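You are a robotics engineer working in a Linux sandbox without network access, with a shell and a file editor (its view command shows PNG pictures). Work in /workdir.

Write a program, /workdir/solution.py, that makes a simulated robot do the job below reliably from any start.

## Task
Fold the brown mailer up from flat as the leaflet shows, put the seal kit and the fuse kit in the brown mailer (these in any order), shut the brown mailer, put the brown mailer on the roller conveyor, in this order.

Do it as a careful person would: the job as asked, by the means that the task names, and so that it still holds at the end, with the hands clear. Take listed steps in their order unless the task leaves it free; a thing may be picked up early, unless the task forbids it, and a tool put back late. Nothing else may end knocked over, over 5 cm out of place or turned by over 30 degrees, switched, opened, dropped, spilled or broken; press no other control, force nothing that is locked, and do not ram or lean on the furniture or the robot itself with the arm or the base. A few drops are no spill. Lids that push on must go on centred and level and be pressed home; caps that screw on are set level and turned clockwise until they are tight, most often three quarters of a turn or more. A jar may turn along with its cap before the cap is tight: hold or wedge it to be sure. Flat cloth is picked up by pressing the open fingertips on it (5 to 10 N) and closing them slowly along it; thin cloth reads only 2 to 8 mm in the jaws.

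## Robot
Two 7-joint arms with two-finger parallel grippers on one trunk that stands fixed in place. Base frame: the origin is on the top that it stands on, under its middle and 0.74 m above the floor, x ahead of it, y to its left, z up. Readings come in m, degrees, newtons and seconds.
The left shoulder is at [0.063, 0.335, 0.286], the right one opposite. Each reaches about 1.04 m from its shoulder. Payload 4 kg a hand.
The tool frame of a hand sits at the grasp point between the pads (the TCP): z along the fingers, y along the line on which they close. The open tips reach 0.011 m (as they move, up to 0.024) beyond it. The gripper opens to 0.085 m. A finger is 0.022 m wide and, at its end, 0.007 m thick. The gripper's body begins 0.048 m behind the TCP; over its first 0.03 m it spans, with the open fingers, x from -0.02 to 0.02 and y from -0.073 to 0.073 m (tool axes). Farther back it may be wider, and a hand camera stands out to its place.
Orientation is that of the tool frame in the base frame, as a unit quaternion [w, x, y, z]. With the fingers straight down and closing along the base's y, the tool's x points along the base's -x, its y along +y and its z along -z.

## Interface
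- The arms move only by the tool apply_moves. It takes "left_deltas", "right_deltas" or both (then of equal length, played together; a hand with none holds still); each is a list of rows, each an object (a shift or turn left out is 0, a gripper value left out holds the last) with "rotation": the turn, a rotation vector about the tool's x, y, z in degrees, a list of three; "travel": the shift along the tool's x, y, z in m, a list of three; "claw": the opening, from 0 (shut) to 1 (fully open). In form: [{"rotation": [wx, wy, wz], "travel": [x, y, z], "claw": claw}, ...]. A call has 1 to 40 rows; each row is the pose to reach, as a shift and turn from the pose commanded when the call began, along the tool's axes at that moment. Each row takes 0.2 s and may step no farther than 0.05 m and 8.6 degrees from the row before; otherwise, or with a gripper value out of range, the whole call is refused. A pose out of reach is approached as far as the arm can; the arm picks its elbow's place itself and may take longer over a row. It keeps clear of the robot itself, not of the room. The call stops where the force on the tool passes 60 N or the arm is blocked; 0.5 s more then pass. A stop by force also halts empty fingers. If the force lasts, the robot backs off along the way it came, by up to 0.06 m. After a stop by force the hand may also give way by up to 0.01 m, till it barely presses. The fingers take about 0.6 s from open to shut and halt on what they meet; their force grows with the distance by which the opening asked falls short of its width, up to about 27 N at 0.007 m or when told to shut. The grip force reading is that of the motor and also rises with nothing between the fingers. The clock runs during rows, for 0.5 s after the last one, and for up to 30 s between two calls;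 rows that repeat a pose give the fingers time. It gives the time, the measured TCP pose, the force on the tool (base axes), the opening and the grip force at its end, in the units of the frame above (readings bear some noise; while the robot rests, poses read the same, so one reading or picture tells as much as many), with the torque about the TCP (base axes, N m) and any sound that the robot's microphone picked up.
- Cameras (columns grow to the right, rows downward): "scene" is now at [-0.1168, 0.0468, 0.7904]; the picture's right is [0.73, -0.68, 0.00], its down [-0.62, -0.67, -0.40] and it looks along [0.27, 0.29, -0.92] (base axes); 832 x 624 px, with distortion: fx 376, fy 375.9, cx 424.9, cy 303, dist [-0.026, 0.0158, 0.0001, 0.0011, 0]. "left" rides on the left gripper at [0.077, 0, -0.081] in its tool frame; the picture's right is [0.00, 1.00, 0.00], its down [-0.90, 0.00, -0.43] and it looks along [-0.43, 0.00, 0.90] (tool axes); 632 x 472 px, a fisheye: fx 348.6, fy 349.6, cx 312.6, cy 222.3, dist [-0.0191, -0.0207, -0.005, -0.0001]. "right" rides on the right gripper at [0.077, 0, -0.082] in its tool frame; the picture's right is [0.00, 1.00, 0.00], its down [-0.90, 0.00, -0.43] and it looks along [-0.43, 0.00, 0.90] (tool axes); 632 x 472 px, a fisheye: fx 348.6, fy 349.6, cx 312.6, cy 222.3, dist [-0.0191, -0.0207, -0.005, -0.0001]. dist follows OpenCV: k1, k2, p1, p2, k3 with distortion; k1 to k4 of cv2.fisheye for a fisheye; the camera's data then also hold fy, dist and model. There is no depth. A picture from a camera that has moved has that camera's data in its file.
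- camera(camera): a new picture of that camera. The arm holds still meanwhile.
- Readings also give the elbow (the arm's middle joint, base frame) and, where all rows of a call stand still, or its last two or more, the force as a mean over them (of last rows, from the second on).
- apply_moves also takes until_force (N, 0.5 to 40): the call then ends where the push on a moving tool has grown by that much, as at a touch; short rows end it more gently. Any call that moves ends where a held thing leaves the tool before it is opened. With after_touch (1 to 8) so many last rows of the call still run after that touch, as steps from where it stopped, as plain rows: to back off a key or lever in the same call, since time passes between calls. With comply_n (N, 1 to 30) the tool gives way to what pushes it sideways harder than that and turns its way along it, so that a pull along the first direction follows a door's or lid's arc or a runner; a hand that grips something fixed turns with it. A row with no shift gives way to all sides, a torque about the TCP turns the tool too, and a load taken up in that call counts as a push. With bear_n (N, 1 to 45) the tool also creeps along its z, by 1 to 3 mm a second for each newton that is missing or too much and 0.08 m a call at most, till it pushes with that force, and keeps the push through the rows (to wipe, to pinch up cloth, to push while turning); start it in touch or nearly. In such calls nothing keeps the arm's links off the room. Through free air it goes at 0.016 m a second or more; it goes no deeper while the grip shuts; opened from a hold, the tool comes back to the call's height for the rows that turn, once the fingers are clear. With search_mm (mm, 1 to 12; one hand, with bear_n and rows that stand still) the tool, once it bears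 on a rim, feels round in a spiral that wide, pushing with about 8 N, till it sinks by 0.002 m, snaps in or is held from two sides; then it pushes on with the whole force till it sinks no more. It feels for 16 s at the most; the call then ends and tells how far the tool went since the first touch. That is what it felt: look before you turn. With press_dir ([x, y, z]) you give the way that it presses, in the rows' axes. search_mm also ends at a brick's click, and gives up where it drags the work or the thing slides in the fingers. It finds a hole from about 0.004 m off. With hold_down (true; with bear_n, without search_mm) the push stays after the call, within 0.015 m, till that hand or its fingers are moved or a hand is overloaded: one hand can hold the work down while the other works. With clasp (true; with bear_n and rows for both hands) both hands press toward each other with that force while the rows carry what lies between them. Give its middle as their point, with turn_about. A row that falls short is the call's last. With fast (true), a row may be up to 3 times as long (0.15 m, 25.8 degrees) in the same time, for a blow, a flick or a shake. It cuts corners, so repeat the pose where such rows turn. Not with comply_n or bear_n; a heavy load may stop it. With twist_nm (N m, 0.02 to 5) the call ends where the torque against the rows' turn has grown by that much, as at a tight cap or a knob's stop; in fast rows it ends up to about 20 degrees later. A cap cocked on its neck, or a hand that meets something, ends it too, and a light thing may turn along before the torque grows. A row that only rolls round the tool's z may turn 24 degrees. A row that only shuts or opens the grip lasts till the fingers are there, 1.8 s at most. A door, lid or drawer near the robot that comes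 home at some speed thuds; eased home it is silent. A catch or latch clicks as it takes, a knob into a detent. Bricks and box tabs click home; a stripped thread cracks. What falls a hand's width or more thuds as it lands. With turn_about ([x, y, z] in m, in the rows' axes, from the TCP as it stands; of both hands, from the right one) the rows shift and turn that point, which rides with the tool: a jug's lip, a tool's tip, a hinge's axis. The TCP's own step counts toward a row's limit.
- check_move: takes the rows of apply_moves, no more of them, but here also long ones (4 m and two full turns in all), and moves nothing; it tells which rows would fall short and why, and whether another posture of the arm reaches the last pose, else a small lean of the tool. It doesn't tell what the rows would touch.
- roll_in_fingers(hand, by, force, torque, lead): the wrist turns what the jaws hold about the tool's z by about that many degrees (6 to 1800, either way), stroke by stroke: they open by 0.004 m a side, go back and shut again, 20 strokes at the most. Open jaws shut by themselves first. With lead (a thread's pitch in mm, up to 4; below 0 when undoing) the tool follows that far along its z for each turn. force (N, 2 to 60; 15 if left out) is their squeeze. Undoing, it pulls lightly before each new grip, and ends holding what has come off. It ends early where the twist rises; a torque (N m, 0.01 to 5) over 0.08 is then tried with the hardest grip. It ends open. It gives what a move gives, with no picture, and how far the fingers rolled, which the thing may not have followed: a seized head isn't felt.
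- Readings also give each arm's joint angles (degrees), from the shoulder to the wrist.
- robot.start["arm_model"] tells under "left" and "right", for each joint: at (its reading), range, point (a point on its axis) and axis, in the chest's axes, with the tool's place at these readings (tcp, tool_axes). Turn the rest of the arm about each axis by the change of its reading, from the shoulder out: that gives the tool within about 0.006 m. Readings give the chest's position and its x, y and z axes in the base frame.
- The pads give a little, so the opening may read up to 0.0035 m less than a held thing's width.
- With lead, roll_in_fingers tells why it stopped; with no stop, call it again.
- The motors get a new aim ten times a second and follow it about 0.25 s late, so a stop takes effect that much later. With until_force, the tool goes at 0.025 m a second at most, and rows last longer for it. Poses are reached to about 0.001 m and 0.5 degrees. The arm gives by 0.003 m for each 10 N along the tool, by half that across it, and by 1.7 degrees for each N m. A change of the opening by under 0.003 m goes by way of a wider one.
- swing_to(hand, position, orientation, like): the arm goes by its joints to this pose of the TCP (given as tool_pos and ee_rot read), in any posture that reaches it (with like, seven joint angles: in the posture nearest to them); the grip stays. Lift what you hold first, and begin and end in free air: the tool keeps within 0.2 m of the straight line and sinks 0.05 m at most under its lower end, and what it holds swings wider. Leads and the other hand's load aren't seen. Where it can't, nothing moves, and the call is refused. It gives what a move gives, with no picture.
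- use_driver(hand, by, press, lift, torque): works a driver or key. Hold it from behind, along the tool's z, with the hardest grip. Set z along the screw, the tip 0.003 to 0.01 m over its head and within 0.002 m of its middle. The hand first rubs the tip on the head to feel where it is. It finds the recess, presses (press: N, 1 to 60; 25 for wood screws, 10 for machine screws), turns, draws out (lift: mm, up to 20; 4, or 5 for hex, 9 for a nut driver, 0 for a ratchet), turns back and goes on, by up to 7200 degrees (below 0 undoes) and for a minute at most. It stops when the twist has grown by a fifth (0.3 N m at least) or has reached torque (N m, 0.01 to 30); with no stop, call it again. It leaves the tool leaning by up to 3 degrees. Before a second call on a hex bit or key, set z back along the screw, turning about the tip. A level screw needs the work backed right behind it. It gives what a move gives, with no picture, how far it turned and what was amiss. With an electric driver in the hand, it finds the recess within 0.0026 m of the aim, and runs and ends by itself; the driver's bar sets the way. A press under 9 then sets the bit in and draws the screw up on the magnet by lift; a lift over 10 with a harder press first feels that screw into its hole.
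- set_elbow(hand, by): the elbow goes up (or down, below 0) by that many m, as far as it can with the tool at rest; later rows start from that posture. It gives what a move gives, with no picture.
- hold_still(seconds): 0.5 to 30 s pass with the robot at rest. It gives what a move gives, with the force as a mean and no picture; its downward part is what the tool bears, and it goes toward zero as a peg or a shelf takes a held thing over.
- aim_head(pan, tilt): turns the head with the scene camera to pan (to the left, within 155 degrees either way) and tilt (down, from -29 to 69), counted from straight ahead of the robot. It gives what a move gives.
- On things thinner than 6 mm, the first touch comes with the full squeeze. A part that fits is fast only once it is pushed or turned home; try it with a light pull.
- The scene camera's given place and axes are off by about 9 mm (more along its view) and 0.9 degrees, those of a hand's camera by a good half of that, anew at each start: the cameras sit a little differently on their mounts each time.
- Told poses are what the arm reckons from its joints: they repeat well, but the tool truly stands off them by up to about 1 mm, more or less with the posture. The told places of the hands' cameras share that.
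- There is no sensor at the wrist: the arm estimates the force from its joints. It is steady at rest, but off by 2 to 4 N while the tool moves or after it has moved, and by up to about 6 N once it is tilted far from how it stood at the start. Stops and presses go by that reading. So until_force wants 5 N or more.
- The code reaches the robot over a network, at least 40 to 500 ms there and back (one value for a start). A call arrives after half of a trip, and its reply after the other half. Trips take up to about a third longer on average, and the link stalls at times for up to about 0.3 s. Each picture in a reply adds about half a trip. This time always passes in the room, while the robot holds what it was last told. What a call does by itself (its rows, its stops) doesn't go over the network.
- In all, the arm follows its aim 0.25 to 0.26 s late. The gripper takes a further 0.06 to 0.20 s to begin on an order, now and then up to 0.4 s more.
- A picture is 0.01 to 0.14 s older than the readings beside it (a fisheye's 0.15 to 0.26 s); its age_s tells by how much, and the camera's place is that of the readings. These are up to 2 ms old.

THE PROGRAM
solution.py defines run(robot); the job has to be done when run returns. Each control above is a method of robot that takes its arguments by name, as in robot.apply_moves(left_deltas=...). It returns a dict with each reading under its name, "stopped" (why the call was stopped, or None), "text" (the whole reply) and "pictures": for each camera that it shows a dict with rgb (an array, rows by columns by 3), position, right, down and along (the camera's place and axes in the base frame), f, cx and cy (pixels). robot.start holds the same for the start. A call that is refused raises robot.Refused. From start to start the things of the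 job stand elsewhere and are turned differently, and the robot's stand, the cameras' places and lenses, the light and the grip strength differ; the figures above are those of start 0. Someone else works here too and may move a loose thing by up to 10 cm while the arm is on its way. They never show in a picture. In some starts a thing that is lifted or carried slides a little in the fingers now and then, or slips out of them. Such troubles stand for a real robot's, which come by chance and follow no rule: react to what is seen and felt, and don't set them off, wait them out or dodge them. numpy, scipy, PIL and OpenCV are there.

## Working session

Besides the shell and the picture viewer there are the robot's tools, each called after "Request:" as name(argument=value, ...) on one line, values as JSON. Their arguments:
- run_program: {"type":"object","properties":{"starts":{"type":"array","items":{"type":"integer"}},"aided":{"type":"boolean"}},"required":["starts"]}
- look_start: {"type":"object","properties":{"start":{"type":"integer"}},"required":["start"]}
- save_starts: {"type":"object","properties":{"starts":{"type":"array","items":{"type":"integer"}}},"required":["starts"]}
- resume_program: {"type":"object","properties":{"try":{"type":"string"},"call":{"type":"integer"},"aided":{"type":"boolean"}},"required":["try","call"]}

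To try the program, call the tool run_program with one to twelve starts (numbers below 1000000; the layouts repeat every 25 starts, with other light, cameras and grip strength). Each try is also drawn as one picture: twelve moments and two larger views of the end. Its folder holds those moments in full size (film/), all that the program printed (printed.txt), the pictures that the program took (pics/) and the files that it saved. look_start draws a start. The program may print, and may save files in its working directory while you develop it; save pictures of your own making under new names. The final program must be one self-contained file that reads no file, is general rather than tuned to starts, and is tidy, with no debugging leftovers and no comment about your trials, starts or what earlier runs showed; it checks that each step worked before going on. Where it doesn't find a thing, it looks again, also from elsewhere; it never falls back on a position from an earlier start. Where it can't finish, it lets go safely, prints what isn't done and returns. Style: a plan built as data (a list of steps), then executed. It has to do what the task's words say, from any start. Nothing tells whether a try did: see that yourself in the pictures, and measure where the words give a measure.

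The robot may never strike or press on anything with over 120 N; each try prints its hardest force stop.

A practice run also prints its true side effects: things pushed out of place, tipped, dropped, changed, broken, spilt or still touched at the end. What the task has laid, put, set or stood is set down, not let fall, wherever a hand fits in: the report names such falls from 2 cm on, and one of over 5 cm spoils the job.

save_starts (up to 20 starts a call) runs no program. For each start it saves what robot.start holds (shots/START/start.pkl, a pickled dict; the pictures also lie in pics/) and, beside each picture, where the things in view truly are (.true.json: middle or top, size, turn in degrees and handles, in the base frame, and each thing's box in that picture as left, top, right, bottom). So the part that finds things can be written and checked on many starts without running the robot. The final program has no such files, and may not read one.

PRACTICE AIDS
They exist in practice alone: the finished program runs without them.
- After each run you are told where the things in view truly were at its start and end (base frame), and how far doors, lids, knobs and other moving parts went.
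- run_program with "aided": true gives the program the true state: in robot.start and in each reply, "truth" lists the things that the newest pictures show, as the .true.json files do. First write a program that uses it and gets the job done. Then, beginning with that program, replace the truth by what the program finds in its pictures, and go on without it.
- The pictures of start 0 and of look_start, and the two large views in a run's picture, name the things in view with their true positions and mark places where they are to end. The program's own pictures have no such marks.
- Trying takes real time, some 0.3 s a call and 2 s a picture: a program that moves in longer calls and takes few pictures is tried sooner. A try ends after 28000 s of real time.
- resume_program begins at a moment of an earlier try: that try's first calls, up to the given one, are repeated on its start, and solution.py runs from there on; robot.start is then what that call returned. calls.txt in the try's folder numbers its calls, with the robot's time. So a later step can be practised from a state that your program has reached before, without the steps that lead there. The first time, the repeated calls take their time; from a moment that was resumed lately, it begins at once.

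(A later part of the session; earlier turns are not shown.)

```bash
cd /workdir; cat s/a_core.py s/b_model.py
```

```text
"""Folds a mailer up from its flat blank, packs two kits in it, shuts it and sets it on the conveyor.

Lengths are in metres and angles in degrees. The mailer's frame has its origin under the middle of the
floor panel, x along its length and y toward the lid; `side` (+1 or -1) names the end at +x or -x.
"""
import itertools
from typing import Callable, NamedTuple

import cv2
import numpy as np
from scipy.optimize import least_squares
from scipy.spatial.transform import Rotation


class Trouble(Exception):
    """A step did not have its effect."""


def expect(condition, complaint):
    if not condition:
        raise Trouble(complaint)


# ---------------------------------------------------------------- geometry

X, Y, UP = np.eye(3)


def vec(*values):
    return np.array(values, float)


def unit(v):
    return np.asarray(v, float) / np.linalg.norm(v)


def turn(axis, angle):
    return Rotation.from_rotvec(unit(axis) * np.radians(angle)).as_matrix()


def turn_between(a, b):
    """The rotation vector that takes the axes a to the axes b, in the axes a."""
    return np.degrees(Rotation.from_matrix(a.T @ b).as_rotvec())


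def polar(angle, radius=1.0):
    return radius * vec(np.cos(np.radians(angle)), np.sin(np.radians(angle)))


def wrap(angle):
    return (angle + 180) % 360 - 180


def axes(fingers, camera):
    """Tool axes from the way the fingers point and the side that the camera is on."""
    z = unit(fingers)
    x = unit(camera - z * (camera @ z))
    return np.column_stack([x, np.cross(z, x), z])


class Frame(NamedTuple):
    """A place and heading on the table."""
    x: float
    y: float
    yaw: float

    @property
    def axes(self):
        return turn(UP, self.yaw)

    def point(self, *local):
        return vec(self.x, self.y, 0) + self.axes @ vec(*local)

    def way(self, *local):
        return self.axes @ vec(*local)

    def child(self, x, y, yaw=0.0):
        return Frame(*self.point(x, y, 0)[:2], self.yaw + yaw)

    def toward(self, other, part):
        return Frame(*(vec(*self) + part * vec(other.x - self.x, other.y - self.y, wrap(other.yaw - self.yaw))))

    def near(self, other, distance, angle):
        return np.hypot(self.x - other.x, self.y - other.y) < distance and abs(wrap(self.yaw - other.yaw)) < angle

    def down(self, camera, lean_x=0.0, lean_y=0.0):
        """Tool axes with the fingers down, the camera toward `camera` and the wrist leaning toward x and y."""
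        lean = Rotation.from_rotvec(np.radians([-lean_y, lean_x, 0])).as_matrix()
        return self.axes @ lean @ axes(-UP, camera)


# ---------------------------------------------------------------- the hands and arms

HANDS = ("left", "right")
OTHER = {"left": "right", "right": "left"}
SIGN = {"left": 1, "right": -1}
OPENING = 0.085
FINGER_HALF_WIDTH = 0.011
FINGER_THICKNESS = 0.007
UPPER_ARM, FOREARM, WRIST_TO_TCP = 0.4208, 0.3143, 0.3095
JOINT_LIMITS = vec(175, 126, 175, 145, 175, 117, 175)
SWING_HEIGHT = 0.30


class Pose(NamedTuple):
    p: np.ndarray
    axes: np.ndarray
    claw: float

    def shifted(self, shift):
        return self._replace(p=self.p + shift)

    def backed(self, distance):
        return self.shifted(-distance * self.axes[:, 2])

    def opened(self, claw):
        return self._replace(claw=claw)

    @property
    def tip(self):
        return self.p + self.axes[:, 2] * finger_reach(self.claw)


def finger_reach(claw):
    """How far the fingertips stand beyond the TCP at this opening."""
    return np.sqrt(0.0575 ** 2 - (0.0426 * claw - 0.0056) ** 2) - 0.033


def tip_at(point, tool, claw, x=0.0, y=0.0):
    """The pose that brings the spot (x, y) of the plane through the fingertips to `point`."""
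    return Pose(point - tool @ vec(x, y, finger_reach(claw)), tool, claw)


def shoulder(hand):
    return vec(0.06, 0.33 * SIGN[hand], 0.2857)


def posture(hand, pose):
    """Joint angles, elbow and wrist for a pose, with the elbow up; None where it is out of reach."""
    start, wrist, s = shoulder(hand), pose.p - pose.axes[:, 2] * WRIST_TO_TCP, SIGN[hand]
    span = np.linalg.norm(wrist - start)
    if not UPPER_ARM - FOREARM < span < UPPER_ARM + FOREARM:
        return None
    line = (wrist - start) / span
    along = (UPPER_ARM ** 2 - FOREARM ** 2 + span ** 2) / (2 * span)
    elbow = start + line * along + unit(UP - line * line[2]) * np.sqrt(UPPER_ARM ** 2 - along ** 2)
    link, angles = np.eye(3), []
    for limb in (elbow - start, wrist - elbow, pose.axes[:, 2]):
        x, y, z = link.T @ unit(limb)
        ahead = 1 if angles or x * line[0] + y * line[1] >= 0 else -1
        angles += np.degrees([np.arctan2(ahead * y, ahead * x), ahead * np.arccos(np.clip(z, -1, 1))]).tolist()
        link = link @ turn(UP, angles[-2]) @ turn(Y, angles[-1])
    x, y, _ = link.T @ -pose.axes[:, 0]
    return vec(*angles, np.degrees(np.arctan2(y, x))) * vec(-s, 1, s, 1, s, 1, s), elbow, wrist


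def arm_balls(hand, pose, elbow, wrist):
    """Balls (x, y, z, radius) that cover a hand and its arm."""
    jaw, knuckle = OPENING / 2 * pose.claw, 0.042 + 0.013 * pose.claw
    local = [(0, s * y, z, r) for s in (1, -1)
             for y, z, r in ((jaw + 0.004, 0.01, 0.012), (jaw + 0.015, -0.015, 0.016), (knuckle, -0.055, 0.021))]
    local += [(0, 0, -z, 0.043) for z in (0.09, 0.14, 0.2, 0.26)]
    local += [(0.083, 0, -0.093, 0.024), (-0.038, 0, -0.095, 0.02), (0.058, 0.018, -0.147, 0.034), (0.058, -0.018, -0.147, 0.034)]
    local = np.array(local)
    links = np.vstack([np.linspace(wrist, elbow, 6), np.linspace(elbow, shoulder(hand), 7)[1:5]])
    return np.vstack([np.column_stack([pose.p + local[:, :3] @ pose.axes.T, local[:, 3]]),
                      np.column_stack([links, np.full(len(links), 0.047)])])


# Upright posts of the robot: x, y, radius, bottom, top.
POSTS = [(0, 0, 0.046, 0, 0.09), (-0.005, 0, 0.028, 0, 0.9), (0.04, 0, 0.028, 0.08, 0.1), (-0.07, 0, 0.032, 0, 0.03),
         (0.06, 0.33, 0.047, 0, 0.3), (0.06, -0.33, 0.047, 0, 0.3)]


def leeway(hand, pose):
    """The least room that a pose leaves to the robot's posts, to the table, and to the joints' ends (2 mm a degree)."""
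    found = posture(hand, pose)
    if found is None:
        return -1.0
    angles, elbow, wrist = found
    x, y, z, radius = arm_balls(hand, pose, elbow, wrist).T
    rooms = [0.002 * np.min(JOINT_LIMITS - abs(angles)), 0.002 * (angles[3] - 15), np.min((z - radius)[6:])]
    for px, py, thick, bottom, top in POSTS:
        beside = np.hypot(x - px, y - py) - thick
        beyond = np.maximum(0, np.maximum(z - top, bottom - z))
        rooms.append(np.min(np.where(beyond > 0, np.hypot(np.maximum(beside, 0), beyond), beside) - radius))
    return min(rooms)


def path_leeway(hand, poses):
    """The least leeway along a path; none where a joint would have to wrap round."""
    least = min(leeway(hand, pose) for pose in poses)
    if least > -1 and np.abs(np.diff([posture(hand, pose)[0] for pose in poses], axis=0)).max() > 150:
        return -0.5
    return least


class Arms:
    """Moves the hands through poses given in the base frame and keeps the latest readings."""

    def __init__(self, robot):
        self.robot, self.reading, self.sounds, self.aim, self.pressing = robot, dict(robot.start), "", {}, None
        for hand in HANDS:
            self.aim[hand] = self.measured(hand, min(1.0, self.width(hand) / OPENING))

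    def note(self, reply):
        self.reading.update(reply)
        self.sounds += str(reply.get("heard") or "")
        return reply.get("stopped")

    def measured(self, hand, claw=None):
        w, x, y, z = self.reading[hand + "_ee_rot"]
        return Pose(vec(*self.reading[hand + "_tool_pos"]), Rotation.from_quat([x, y, z, w]).as_matrix(),
                    self.aim[hand].claw if claw is None else claw)

    def width(self, hand):
        return self.reading[hand + "_width"]

    def force(self, hand):
        return vec(*self.reading[hand + "_force"])

    def rows(self, hand, poses, step=0.03, twist=7.0):
        """The poses with as many between them as keep each row within `step` and `twist`."""
        rows, last = [], self.aim[hand]
        for pose in poses:
            spin = turn_between(last.axes, pose.axes)
            count = max(1, int(np.ceil(max(np.linalg.norm(pose.p - last.p) / step, np.linalg.norm(spin) / twist))))
            rows += [Pose(last.p + t * (pose.p - last.p), last.axes @ Rotation.from_rotvec(np.radians(t * spin)).as_matrix(),
                          last.claw + t * (pose.claw - last.claw)) for t in np.arange(1, count + 1) / count]
            last = pose
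        return rows

    def deltas(self, hand, rows):
        start = self.aim[hand]
        return [{"travel": (start.axes.T @ (row.p - start.p)).tolist(), "rotation": turn_between(start.axes, row.axes).tolist(),
                 "claw": float(np.clip(row.claw, 0, 1))} for row in rows]

    def play(self, paths, **options):
        """Runs rows for one hand or both; returns why they were stopped, if they were."""
        count = max(map(len, paths.values()))
        for first in range(0, count, 40):
            part = {hand: (rows + rows[-1:] * count)[first:min(count, first + 40)] for hand, rows in paths.items()}
            stopped = self.note(self.robot.apply_moves(**{hand + "_deltas": self.deltas(hand, rows) for hand, rows in part.items()}, **options))
            for hand, rows in part.items():
                fell_short = np.linalg.norm(self.measured(hand).p - rows[-1].p) > 0.03
                self.aim[hand] = self.measured(hand, rows[-1].claw) if stopped or fell_short or "bear_n" in options else rows[-1]
            if stopped:
                return stopped
        return None

    def move(self, hand, *poses, step=0.03, twist=7.0, pause=0):
        """Goes through the poses, and on from there where a flap that slid off the fingers ended the call."""
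        poses += poses[-1:] * pause
        for _ in range(4):
            rows = self.rows(hand, poses, step, twist)
            stopped = self.play({hand: rows})
            if not stopped:
                break
            expect("left the tool" in stopped, f"the {hand} hand was stopped: {stopped}")
            poses = tuple(rows[int(np.argmin([np.linalg.norm(row.p - self.aim[hand].p) for row in rows])):])
        expect(np.linalg.norm(self.aim[hand].p - poses[-1].p) < 0.005, f"the {hand} hand did not get where it was sent")

    def feel(self, hand, pose, force=6, step=0.002):
        """Moves slowly toward a pose; tells whether something was touched on the way."""
        return bool(self.play({hand: self.rows(hand, [pose], step)}, until_force=force))

    def bear(self, hand, force):
        """Presses down with a hand and leaves it pressing."""
        pose, self.pressing = self.aim[hand], hand
        self.play({hand: [pose] * 5}, bear_n=force, hold_down=True, press_dir=(pose.axes.T @ -UP).tolist())

    def settle(self, hand):
        """Takes the measured pose for the commanded one and returns to the aim, so that no drift is left."""
        goal = self.aim[hand]
        self.move(hand, goal, goal)
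        self.aim[hand] = self.measured(hand)
        self.move(hand, goal, goal)

    def sound_table(self, hand, pose):
        """Feels for the table below a pose; returns the height at which the fingertips just clear it."""
        level = pose.shifted(-pose.tip[2] * UP)
        self.move(hand, level.shifted(0.006 * UP))
        self.settle(hand)
        for _ in range(2):
            self.feel(hand, level.shifted(-0.003 * UP), 5)
            height = max(self.measured(hand).tip[2], -0.001) + 0.0005
            if height < 0.0017:
                break
        expect(height < 0.0027, "the fingers came down on the card, not beside it")
        return height

    def wait(self, seconds):
        self.note(self.robot.hold_still(seconds=seconds))

    @staticmethod
    def overhead(hand, pose):
        """A pose above the given one, high enough to swing from and within the arm's reach."""
        pose = pose.shifted(UP * max(0, SWING_HEIGHT - pose.tip[2]))
        while np.linalg.norm((pose.p - shoulder(OTHER[hand]))[:2]) < 0.22:
            pose = pose.shifted(0.01 * unit(vec(1, SIGN[hand], 0)))
        while np.linalg.norm(pose.backed(WRIST_TO_TCP).p - shoulder(hand)) > UPPER_ARM + FOREARM - 0.02:
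            pose = pose.shifted(0.01 * unit((shoulder(hand) - pose.p) * vec(1, 1, 0)))
        while posture(hand, pose)[0][5] > JOINT_LIMITS[5] - 2:
            pose = pose._replace(axes=turn(np.cross(UP, pose.p - shoulder(hand)), -4) @ pose.axes)
        return pose

    def travel(self, hand, goal):
        """Goes up, over by the joints, which puts the elbow up again, and down to the goal."""
        start, end = self.overhead(hand, self.aim[hand]), self.overhead(hand, goal)
        self.move(hand, start.opened(goal.claw) if self.aim[hand].tip[2] > 0.2 else start, step=0.045)
        x, y, z, w = Rotation.from_matrix(end.axes).as_quat()
        like = np.clip(posture(hand, end)[0], 2 - JOINT_LIMITS, JOINT_LIMITS - 2)
        try:
            stopped = self.note(self.robot.swing_to(hand=hand, position=end.p.tolist(), orientation=[w, x, y, z], like=like.tolist()))
            self.aim[hand] = self.measured(hand)
            expect(not stopped, f"the {hand} arm was stopped: {stopped}")
        except self.robot.Refused:
            expect(path_leeway(hand, [self.aim[hand]] + self.rows(hand, [end])) > 0, f"the {hand} arm found no way")
        self.move(hand, end, goal, step=0.045)

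    def rest(self, hand, heading=25):
        """Takes a hand out of the way, with its arm turned by `heading` to its own side."""
        out = Frame(*shoulder(hand)[:2], heading * SIGN[hand])
        goal = Pose(out.point(0.34, 0, 0.34), out.down(X), self.aim[hand].claw)
        if np.linalg.norm(self.aim[hand].p - goal.p) > 0.02:
            self.travel(hand, goal)

    def let_go(self):
        """Takes the pressing hand off the work."""
        hand, self.pressing = self.pressing, None
        pose = self.measured(hand).shifted(0.015 * UP)
        self.move(hand, pose, pose)
        self.aim[hand] = self.measured(hand)
        self.move(hand, pose.backed(0.11))

    def release(self, hand):
        """Breaks off whatever a hand is doing: sets down what it carries, opens it a little and draws it back."""
        pose = self.aim[hand] = self.measured(hand)
        if self.width(hand) > pose.claw * OPENING + 0.03:
            self.feel(hand, pose.shifted(-pose.tip[2] * UP), 5)
        if pose.tip[2] < 0.25:
            loose = self.aim[hand].opened(min(1.0, (self.width(hand) + 0.01) / OPENING))
            self.play({hand: self.rows(hand, [loose] * 4 + [loose.backed(0.08)], step=0.015)})

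    def withdraw(self, broken_off=False):
        """Takes both hands out of the way, the one that presses last."""
        free = [hand for hand in HANDS if hand != self.pressing]
        for hand in free if broken_off else ():
            self.release(hand)
        for hand in sorted(free, key=lambda hand: -self.aim[hand].p[2]):
            self.rest(hand)
        if holder := self.pressing:
            self.let_go()
            self.rest(holder)


# ---------------------------------------------------------------- the shapes of the things

CARD = 0.003
FLOOR_X, FLOOR_Y = 0.088, 0.054
WALL, LID, TUCK = 0.0585, 0.1048, 0.052
SIDE_WALL, RIM, INNER_WALL = 0.059, 0.0067, 0.0558
EAR_X, WING_X = 0.085, 0.0765
DOUBLE_WALL = 0.0097


def rectangle(x, y):
    return [(x, y), (-x, y), (-x, -y), (x, -y)]


class Sheet(NamedTuple):
    """Points round the middle plane of a flat piece, the way out of it at each, and half its thickness as a vector."""
    points: np.ndarray
    outward: np.ndarray
    half: np.ndarray

    @staticmethod
    def within(corners, thickness):
        corners = np.array([(x, y, thickness / 2) for x, y in corners])
        points, outward = [], []
        for a, b in zip(corners, np.roll(corners, -1, axis=0)):
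            count, out = int(np.linalg.norm(b - a) / 0.006) + 1, unit(np.cross(b - a, UP))
            points += [a + (b - a) * (k + 0.5) / count for k in range(count)]
            outward += [out * np.sign(out @ (a - corners.mean(axis=0)))] * count
        return Sheet(np.array(points), np.array(outward), np.tile(UP * thickness / 2, (len(points), 1)))

    def moved(self, spin, shift):
        return Sheet(self.points @ spin.T + shift, self.outward @ spin.T, self.half @ spin.T)


def placed(sheets, frame):
    """All the sheets as one, set down at a frame."""
    return Sheet(*map(np.vstack, zip(*sheets))).moved(frame.axes, frame.point(0, 0, 0))


def blank_panels():
    """For each panel of the flat blank: the one it hangs on, a point of its crease, the way from there, and its sheet."""
    def panel(parent, crease, way, corners):
        return parent, vec(*crease, CARD / 2), way, Sheet.within(corners, CARD)

    def across(*half):
        return [*half, *((-x, y) for x, y in half[::-1])]

    lid_y, tuck_y, rim_x = FLOOR_Y + WALL, FLOOR_Y + WALL + LID, FLOOR_X + SIDE_WALL
    ear = ((EAR_X, 0.0565), (0.134, 0.0565), (0.134, 0.092), (0.1245, 0.101), (0.106, 0.1092), (EAR_X, 0.1098))
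    wing = ((WING_X, 0.115), (0.09, 0.118), (0.105, 0.13), (0.118, 0.145), (0.1263, 0.161), (0.1263, 0.191), (WING_X, 0.2116))
    panels = {
        "floor": panel(None, (0, 0), Y, rectangle(FLOOR_X, FLOOR_Y)),
        "front": panel("floor", (0, -FLOOR_Y), -Y, across((EAR_X, -FLOOR_Y), (EAR_X, -lid_y))),
        "back": panel("floor", (0, FLOOR_Y), Y, across((EAR_X, FLOOR_Y), (EAR_X, lid_y))),
        "lid": panel("back", (0, lid_y), Y, across((WING_X, lid_y), (WING_X, tuck_y))),
        "tuck": panel("lid", (0, tuck_y), Y, across((0.0718, tuck_y), (0.0718, 0.25), (0.0664, 0.263), (0.052, tuck_y + TUCK)))}
    for side in (1, -1):
        panels["wing", side] = panel("lid", (side * WING_X, 0), side * X, [(side * x, y) for x, y in wing])
        for wall, name in ((-1, "front"), (1, "back")):
            panels[name + " ear", side] = panel(name, (side * EAR_X, 0), side * X, [(side * x, wall * y) for x, y in ear])
        for name, parent, near, length, half in (("outer", "floor", FLOOR_X, SIDE_WALL, 0.055), ("rim", ("outer", side), rim_x, RIM, 0.051),
                                                 ("inner", ("rim", side), rim_x + RIM, INNER_WALL + 0.0005, 0.0497)):
            corners = [(side * x, y) for x, y in ((near, -half), (near + length, -half), (near + length, half), (near, half))]
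            panels[name, side] = panel(parent, (side * near, 0), side * X, corners)
    return panels


PANELS = blank_panels()


def mailer_sheets(folds):
    """The mailer's panels in its own frame, with each crease folded by its angle in `folds`."""
    moves = {None: (np.eye(3), np.zeros(3))}
    for name, (parent, crease, way, _) in PANELS.items():
        (spin, shift), fold = moves[parent], turn(np.cross(way, UP), folds.get(name, 0))
        moves[name] = spin @ fold, shift + spin @ (crease - fold @ crease)
    return [sheet.moved(*moves[name]) for name, (*_, sheet) in PANELS.items()]


class Colour(NamedTuple):
    """A range of hues, the least saturation, and the least brightness of a face that is turned up."""
    hue: float
    spread: float
    saturation: float
    brightness: float


class Kit(NamedTuple):
    name: str
    length: float
    width: float
    colour: Colour

    def sheets(self):
        return [Sheet.within(rectangle(self.length / 2, self.width / 2), KIT_HEIGHT)]


BROWN = Colour(36, 17, 0.17, 0)
KIT_HEIGHT = 0.017
FUSE_KIT = Kit("fuse kit", 0.08, 0.046, Colour(4, 14, 0.35, 0.7))
SEAL_KIT = Kit("seal kit", 0.095, 0.052, Colour(215, 22, 0.33, 0.7))
```

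```bash
cd /workdir; cat s/b_vision.py
```

```text
# ---------------------------------------------------------------- pictures

CELL = 0.004
GRID = np.stack(np.meshgrid(np.arange(-0.4, 0.8, CELL), np.arange(-0.9, 0.9, CELL), 0.0, indexing="ij"), axis=-1)[:, :, 0]


def sample(image, pixels):
    pixels = pixels.astype(np.float32)
    return cv2.remap(image, pixels[..., 0], pixels[..., 1], cv2.INTER_LINEAR)


def paint(size, sheets, pixels):
    """A mask of the sheets, whose points lie at these pixels."""
    mask = np.zeros(size, np.uint8)
    for loop in np.split(pixels, np.cumsum([len(sheet.points) for sheet in sheets])[:-1]):
        cv2.fillPoly(mask, [np.int32(np.clip(loop, -2000, 2000) * 8)], 1, shift=3)
    return mask


class View:
    """A picture, balanced so that the table is grey. `mount` is the camera's error: a shift and a turn in its own axes."""

    def __init__(self, camera, picture, grey, mount):
        self.camera, self.picture, self.mount, self.eye = camera, picture, mount, vec(*picture["position"])
        self.rgb = cv2.GaussianBlur(np.float32(picture["rgb"] / grey), (0, 0), 0.6)
        self.hue, self.saturation, self.value = cv2.split(cv2.cvtColor(self.rgb, cv2.COLOR_RGB2HSV))
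        self.clutter = np.zeros_like(self.value)

    def mask(self, colour):
        return np.float32((abs(wrap(self.hue - colour.hue)) < colour.spread) & (self.saturation > colour.saturation) & (self.value > 0.12))

    def project(self, points):
        told = self.picture
        local = (points - self.eye) @ np.column_stack([told["right"], told["down"], told["along"]])
        x, y, z = np.moveaxis((local - self.mount[:3]) @ Rotation.from_rotvec(self.mount[3:]).as_matrix(), -1, 0)
        if told["model"] == "fisheye":
            radius = np.hypot(x, y) + 1e-9
            angle = np.minimum(np.arctan2(radius, z), 1.4)
            scale = angle * np.polyval([*told["dist"][::-1], 1], angle ** 2) / radius
            u, v = x * scale, y * scale
        else:
            k1, k2, p1, p2, k3 = told["dist"]
            a, b = x / np.maximum(z, 0.01), y / np.maximum(z, 0.01)
            square = np.minimum(a * a + b * b, 4)
            scale = np.polyval([k3, k2, k1, 1], square)
            u, v = a * scale + 2 * p1 * a * b + p2 * (square + 2 * a * a), b * scale + 2 * p2 * a * b + p1 * (square + 2 * b * b)
        return np.stack([told["f"] * u + told["cx"], told["fy"] * v + told["cy"]], axis=-1)

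    def from_above(self, image, height=0.0):
        """The image laid flat on the grid."""
        return sample(image, self.project(GRID + height * UP))

    def covered(self, sheets, frame):
        shape = placed(sheets, frame)
        return np.maximum(*(paint(self.value.shape, sheets, self.project(shape.points + face * shape.half)) for face in (1, -1)))

    def hide_posts(self):
        """Counts what lies behind the feet of the robot's posts as clutter."""
        ring, hidden = np.array([(*polar(angle), 0) for angle in range(0, 360, 20)]), np.zeros(self.value.shape, np.uint8)
        for x, y, radius, bottom, top in POSTS:
            points = np.vstack([vec(x, y, z) + radius * ring for z in (bottom, min(top, 0.12))])
            cv2.fillConvexPoly(hidden, cv2.convexHull(np.int32(np.clip(self.project(points), -2000, 2000))), 1)
        self.clutter = np.maximum(self.clutter, hidden)

    def outline(self, sheets, frame, margin=5):
        """The points of a shape that have `margin` free pixels beyond them: their numbers, faces, pixels and normals."""
        shape = placed(sheets, frame)
        middle = self.project(shape.points)
        along, out, face = (self.project(shape.points + 1e-3 * way) - middle
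                            for way in (np.cross(shape.half, shape.outward), shape.outward, shape.half))
        normals = along[:, ::-1] * (1, -1) / (np.linalg.norm(along, axis=1, keepdims=True) + 1e-12)
        normals *= np.sign(np.sum(normals * out, axis=1, keepdims=True))
        faces = np.sign(np.sum(normals * face, axis=1, keepdims=True))
        pixels = self.project(shape.points + faces * shape.half)
        taken = sample(self.covered(sheets, frame) + self.clutter, pixels[:, None] + normals[:, None] * np.linspace(2, margin, 4)[:, None])
        framed = np.all((pixels > margin) & (pixels < np.subtract(self.value.shape[::-1], margin)), axis=1)
        numbers = np.flatnonzero(framed & (taken.max(axis=1) < 0.5))
        return numbers, faces[numbers], pixels[numbers], normals[numbers]

    def matches(self, sheets, frame, colour, reach):
        """The outline's points that have an edge of the colour within `reach` pixels: numbers, faces, edges and normals."""
        numbers, faces, pixels, normals = self.outline(sheets, frame)
        if not len(numbers):
            return numbers, faces, pixels, normals
        steps = np.arange(-reach - 3, reach + 3.1, 0.5)
        inside = sample(self.mask(colour), pixels[:, None] + normals[:, None] * steps[:, None])
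        drop = np.lib.stride_tricks.sliding_window_view(inside, 13, axis=1) @ (np.sign(np.arange(6, -7, -1)) / 6)
        best = np.argmax(drop - 0.3 * abs(steps[6:-6]) / reach, axis=1)
        edges = pixels + normals * steps[6:-6][best, None]
        pure = cv2.cvtColor(np.float32([[[colour.hue, 1, 1]]]), cv2.COLOR_HSV2RGB)[0, 0]
        for _ in range(2):
            tint = sample(self.rgb, edges[:, None] + normals[:, None] * np.linspace(-2.5, 2.5, 11)[:, None]) @ (pure - pure.mean())
            part = np.clip((tint - tint[:, -1:]) / np.maximum(tint[:, :1] - tint[:, -1:], 1e-6), 0, 1)
            edges = edges + normals * (part.sum(axis=1, keepdims=True) - 5.5) / 2
        found = drop[np.arange(len(best)), best] > 0.6
        return numbers[found], faces[found], edges[found], normals[found]

    def agreement(self, sheets, frame, colour):
        """How many points of the outline lie on the colour's edge, and how many amid the colour; the rest are hidden."""
        slack = max(2.5, 0.005 * self.picture["f"] / np.linalg.norm(self.eye - frame.point(0, 0, 0.03)))
        _, _, pixels, normals = self.outline(sheets, frame, 2 * slack)
        if not len(pixels):
            return 0, 0
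        inner, outer = sample(self.mask(colour), pixels[:, None] + normals[:, None] * vec(-slack, slack)[:, None]).T > 0.5
        return np.sum(inner & ~outer), np.sum(outer)

    def search(self, sheets, colour, near, yaws, distance):
        """The frame within `distance` of `near` at which a shape best covers a patch of its colour."""
        seen, found = self.from_above(self.mask(colour) * (self.value > colour.brightness) * (1 - self.clutter)), []
        unseen, too_far = self.from_above(self.clutter), np.hypot(GRID[..., 0] - near.x, GRID[..., 1] - near.y) > distance
        for yaw in yaws:
            rays = placed(sheets, near._replace(yaw=yaw)).points - self.eye
            cells = ((self.eye - rays * self.eye[2] / rays[:, 2:])[:, :2] - (near.x, near.y)) / CELL
            centre = int(abs(cells).max()) + 5
            stamp = paint((2 * centre + 1,) * 2, sheets, cells[:, ::-1] + centre)
            ring = cv2.dilate(stamp, np.ones((9, 9))) - cv2.dilate(stamp, np.ones((3, 3)))
            inside, around = (cv2.filter2D(image, -1, kernel / kernel.sum(), borderType=cv2.BORDER_CONSTANT)
                              for image, kernel in ((seen + 0.2 * unseen, stamp), (seen, ring)))
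            score = inside - 1.5 * around - 9 * too_far
            cell = np.unravel_index(score.argmax(), score.shape)
            found.append((score[cell], Frame(*GRID[cell][:2], yaw)))
        return max(found)[1]

    def rollers(self):
        """How much of a conveyor's top is seen striped like its rollers, at best, and the middle of that top."""
        level, wave = self.from_above(self.value, ROLLER_TOP - 0.008), np.exp(2j * np.pi * GRID[..., 0] / ROLLER_PITCH)
        mean, real, imaginary = (cv2.GaussianBlur(part, (0, 0), 1, sigmaY=7) for part in (level, level * wave.real, level * wave.imag))
        framed = cv2.erode(self.from_above(np.ones_like(self.value), ROLLER_TOP - 0.008), np.ones((15, 1)))
        striped, stamp = framed * (np.hypot(real, imaginary) > 0.09 * mean + 0.02), np.pad(np.ones((107, 47)), 8)
        score = cv2.filter2D(striped, -1, stamp / stamp.sum() - 0.3 * (1 - stamp) / (1 - stamp).sum(), borderType=cv2.BORDER_CONSTANT)
        return score.max(), Frame(*GRID[score > score.max() - 0.02].mean(axis=0))


def fit(model, colour, values, spreads, reaches=(10, 5, 3)):
    """Adjusts `values`, each held loosely within its spread, till the model's outlines lie on the colour's edges.

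    `model` turns the values into a list of views, each with the sheets and the frame that it should show.
    """
    prior, offsets = vec(*values), np.zeros(len(values))
    for reach in reaches:
        matches = [view.matches(sheets, frame, colour, reach) for view, sheets, frame in model(prior + offsets * spreads)]

        def misses(trial):
            gaps = []
            for (view, sheets, frame), (numbers, faces, edges, normals) in zip(model(prior + trial * spreads), matches):
                shape = placed(sheets, frame)
                gaps.append(np.sum((view.project(shape.points[numbers] + faces * shape.half[numbers]) - edges) * normals, axis=1))
            gaps, width = np.concatenate(gaps), reach / 4
            return np.concatenate([np.sign(gaps) * width * np.sqrt(np.log1p((gaps / width) ** 2)), trial])

        offsets = least_squares(misses, offsets, max_nfev=12, xtol=1e-4, ftol=1e-4).x
    return prior + offsets * spreads


# ---------------------------------------------------------------- looking

CAMERAS = ("scene", *HANDS)
WORKPLACE = Frame(0.2, 0, 0)
ROLLER_PITCH, ROLLER_TOP = 0.031, 0.05


def lookouts(hand, target):
    """The poses, at various turns of the wrist, from which a hand's camera sees the spot from above."""
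    def pose(yaw, lean):
        tool = Frame(0, 0, yaw).down(X, lean)
        sight = tool @ vec(-0.2, 0, 1)
        return Pose(target + sight * 0.39 / sight[2] - tool @ vec(0.077, 0, -0.081), tool, 0.0)

    turns = ([p for p in (pose(yaw, lean) for lean in (0, 10, -10, 20, -20)) if leeway(hand, p) > 0.03] for yaw in range(0, 360, 15))
    return [poses[0] for poses in turns if poses]


class Eyes:
    """Finds things in the pictures, and keeps the cameras' mounts and what was last seen of the mailer."""

    def __init__(self, robot, arms):
        self.robot, self.arms = robot, arms
        pictures = {camera: robot.start["pictures"][camera]["rgb"] for camera in CAMERAS}
        self.greys = {camera: np.median(rgb[rgb.min(axis=2) > 60], axis=0) for camera, rgb in pictures.items()}
        self.mounts = {camera: np.zeros(6) for camera in CAMERAS}
        self.box, self.folds, self.kits, self.clutter, self.sittings = None, {}, {}, None, []

    def view(self, camera):
        view = View(camera, self.robot.camera(camera=camera)["pictures"][camera], self.greys[camera], self.mounts[camera])
        if camera == "scene" and self.clutter is not None:
            view.clutter = self.clutter
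        return view

    def views_from(self, hand, poses):
        views = []
        self.arms.rest(OTHER[hand])
        for pose in poses:
            self.arms.travel(hand, pose)
            self.arms.wait(0.5)
            views.append(self.view(hand))
        self.arms.rest(hand)
        return views

    def look_round(self):
        """The head's view and, for as long as more are asked for, the hands' views of one part of the table after another."""
        yield self.view("scene")
        for hand, x, y in (("left", 0.2, -0.15), ("right", 0.2, 0.15), ("left", 0.45, 0.2), ("right", 0.3, -0.35)):
            yield from self.views_from(hand, lookouts(hand, vec(x, y, 0))[:1])

    def likeliest_fold(self, views, box, folds, crease):
        """The angle of a crease that best explains where there is card; the given one if the views don't tell."""
        evidence = [(1 - view.clutter) * np.where(view.mask(BROWN), 1, -1.0 * (view.value > 0.5)) for view in views]

        def merit(angle):
            sheets = mailer_sheets({**folds, crease: angle})
            return sum(np.sum(seen[view.covered(sheets, box) > 0]) for view, seen in zip(views, evidence))

        best = max(range(-50, 121, 10), key=merit)
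        return best if merit(best) > merit(folds[crease]) + 100 else folds[crease]

    def measure_mailer(self, view, box, expected):
        """The mailer's frame and folds, from a rough frame; the creases in `expected` are measured afresh."""
        folds = {**self.folds, **expected}
        sheets = mailer_sheets(folds)
        box = Frame(*fit(lambda v: [(view, sheets, Frame(*v))], BROWN, box, vec(0.02, 0.02, 8), (10, 5)))
        views = [view, *map(self.view, HANDS)] if expected else []
        for crease in expected:
            folds[crease] = self.likeliest_fold(views, box, folds, crease)
        values = fit(lambda v: [(view, mailer_sheets(dict(zip(folds, v[3:]))), Frame(*v[:3]))], BROWN, [*box, *folds.values()],
                     vec(0.02, 0.02, 8, *(1.5 if crease in (*expected, "back", "lid") else 0.5 for crease in folds)), (14, 6, 3))
        return Frame(*values[:3]), dict(zip(folds, values[3:]))

    def find_mailer(self, expected=()):
        """Looks for the mailer round its last place, then all over the table."""
        expected = dict(expected)
        sheets, regions = mailer_sheets({**self.folds, **expected}), [(WORKPLACE, range(0, 360, 6), 0.6)]
        if self.box:
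            regions.insert(0, (self.box, self.box.yaw + np.arange(-20, 21, 4), 0.13))
        for view in self.look_round():
            for region in regions:
                box, folds = self.measure_mailer(view, view.search(sheets, BROWN, *region), expected)
                on_edge, amid = view.agreement(mailer_sheets(folds), box, BROWN)
                if on_edge > 70 and amid < (0.3 if self.sittings else 0.8) * on_edge:
                    self.box, self.folds = box, folds
                    return box
        raise Trouble("the mailer is not to be seen")

    def confirm(self, hand):
        """Makes sure, with a hand over the mailer, that nobody has moved it since it was last seen."""
        sheets = mailer_sheets(self.folds)
        on_edge, amid = np.sum([self.view(camera).agreement(sheets, self.box, BROWN) for camera in ("scene", hand)], axis=0)
        expect(amid < 0.3 * on_edge, "the mailer is not where it was")

    def calibrate(self, count):
        """Finds how the cameras sit, from `count` views of the mailer by each hand, and all such views taken before."""
        box, views = self.find_mailer(), []
        for hand in HANDS:
            choices = itertools.combinations(lookouts(hand, box.point(0, 0.03, 0)), count)
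            views += self.views_from(hand, max(choices, default=[], key=lambda poses: (
                np.linalg.norm(turn_between(poses[0].axes, poses[-1].axes)), sum(SIGN[hand] * pose.axes[1, 0] for pose in poses))))
        views.append(self.view("scene"))
        expect(self.find_mailer().near(box, 0.003, 1), "the mailer moved while it was being measured")
        sittings = self.sittings + [(views, mailer_sheets(self.folds), box)]

        def model(values):
            self.mounts = dict(zip(CAMERAS, values[:18].reshape(3, 6)))
            for view in itertools.chain(*(views for views, _, _ in sittings)):
                view.mount = self.mounts[view.camera]
            return [(view, sheets, Frame(*place)) for (views, sheets, _), place in zip(sittings, values[18:].reshape(-1, 3)) for view in views]

        values = fit(model, BROWN, np.concatenate([*self.mounts.values(), *(box for _, _, box in sittings)]),
                     np.concatenate([np.tile(np.repeat([0.006, 0.012], 3), 3), np.tile([0.03, 0.03, 3], len(sittings))]), (24, 12, 5, 3, 3))
        for view, sheets, place in model(values):
            on_edge, amid = view.agreement(sheets, place, BROWN)
            expect(amid < 0.2 * on_edge, "the cameras do not agree on the mailer")
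        self.sittings = [(views, sheets, Frame(*place)) for (views, sheets, _), place in zip(sittings, values[18:].reshape(-1, 3))]
        self.find_mailer()

    def note_clutter(self):
        """Marks whatever else is brown in the head's view, so that it is not taken for the mailer."""
        view = self.view("scene")
        mailer = cv2.dilate(view.covered(mailer_sheets(self.folds), self.box), np.ones((15, 15)))
        self.clutter = cv2.dilate(cv2.morphologyEx(view.mask(BROWN) * (1 - mailer), cv2.MORPH_OPEN, np.ones((5, 5))), np.ones((5, 5)))

    def leaflet_ahead(self):
        """Whether the leaflet's brown drawings stand in front of the robot."""
        x, y = GRID[..., 0], GRID[..., 1]
        return self.view("scene").from_above(self.clutter)[(abs(x - 0.55) < 0.15) & (abs(y + 0.2) < 0.2)].mean() > 0.08

    @staticmethod
    def kit_in(view, kit, near, distance):
        """The frame of a kit that lies on the table within `distance` of `near`; None if the view shows none."""
        sheets = kit.sheets()
        view.hide_posts()
        rough = view.search(sheets, kit.colour, near, range(0, 180, 10), distance)
        place = Frame(*fit(lambda v: [(view, sheets, Frame(*v))], kit.colour, rough, vec(0.02, 0.02, 10), (12, 5, 3)))
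        on_edge, amid = view.agreement(sheets, place, kit.colour)
        return place if on_edge > max(14, len(view.outline(sheets, place)[0]) / 2, 5 * amid) else None

    def slip_of(self, hand, kit, place, base):
        """How far along its length a kit sits from the place and height at which a hand should be holding it."""
        view, sheets = self.view(hand), [sheet.moved(np.eye(3), base * UP) for sheet in kit.sheets()]
        evidence = np.where(view.mask(kit.colour), 1, -0.5 * (view.value > 0.3))
        return max(np.arange(-0.036, 0.037, 0.002), key=lambda slip: np.sum(evidence[view.covered(sheets, place.child(slip, 0)) > 0]))

    def place_of(self, kit):
        """Where a kit was last seen; it is looked for if it has been handled since."""
        if kit not in self.kits:
            place = next(filter(None, (self.kit_in(view, kit, WORKPLACE, 0.65) for view in self.look_round())), None)
            expect(place, f"the {kit.name} is not to be seen")
            self.kits[kit] = place
        return self.kits[kit]

    def is_packed(self, kit):
        """Whether the head sees a good part of a kit through the top of the open mailer."""
        view = self.view("scene")
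        opening = view.covered([Sheet.within(rectangle(0.078, 0.052), 0).moved(np.eye(3), WALL * UP)], self.box)
        return np.sum(view.mask(kit.colour) * opening) > 0.15 * view.covered(kit.sheets(), self.box).sum()

    def find_conveyor(self):
        """Finds the rollers roughly from the head, then exactly from a hand above them."""
        rough = next((place for score, place in (view.rollers() for view in self.look_round()) if score > 0.3), None)
        expect(rough, "the conveyor is not to be seen")
        hand = max(HANDS, key=lambda hand: SIGN[hand] * rough.y)
        for pose in sorted(lookouts(hand, rough.point(0.05, 0, ROLLER_TOP)), key=lambda pose: -SIGN[hand] * pose.axes[1, 0])[:9:3]:
            score, place = self.views_from(hand, [pose])[0].rollers()
            if score > 0.7:
                return place
        raise Trouble("the conveyor is not to be seen as a whole")

    def is_on_conveyor(self, place):
        """Whether the mailer's lid is seen over this place on the rollers."""
        top = [Sheet.within(rectangle(WING_X, FLOOR_Y), 0).moved(np.eye(3), (ROLLER_TOP + WALL) * UP)]
        return any(np.sum(view.mask(BROWN) * view.covered(top, place)) > 0.6 * max(500, view.covered(top, place).sum())
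                   for view in map(self.view, CAMERAS))
```

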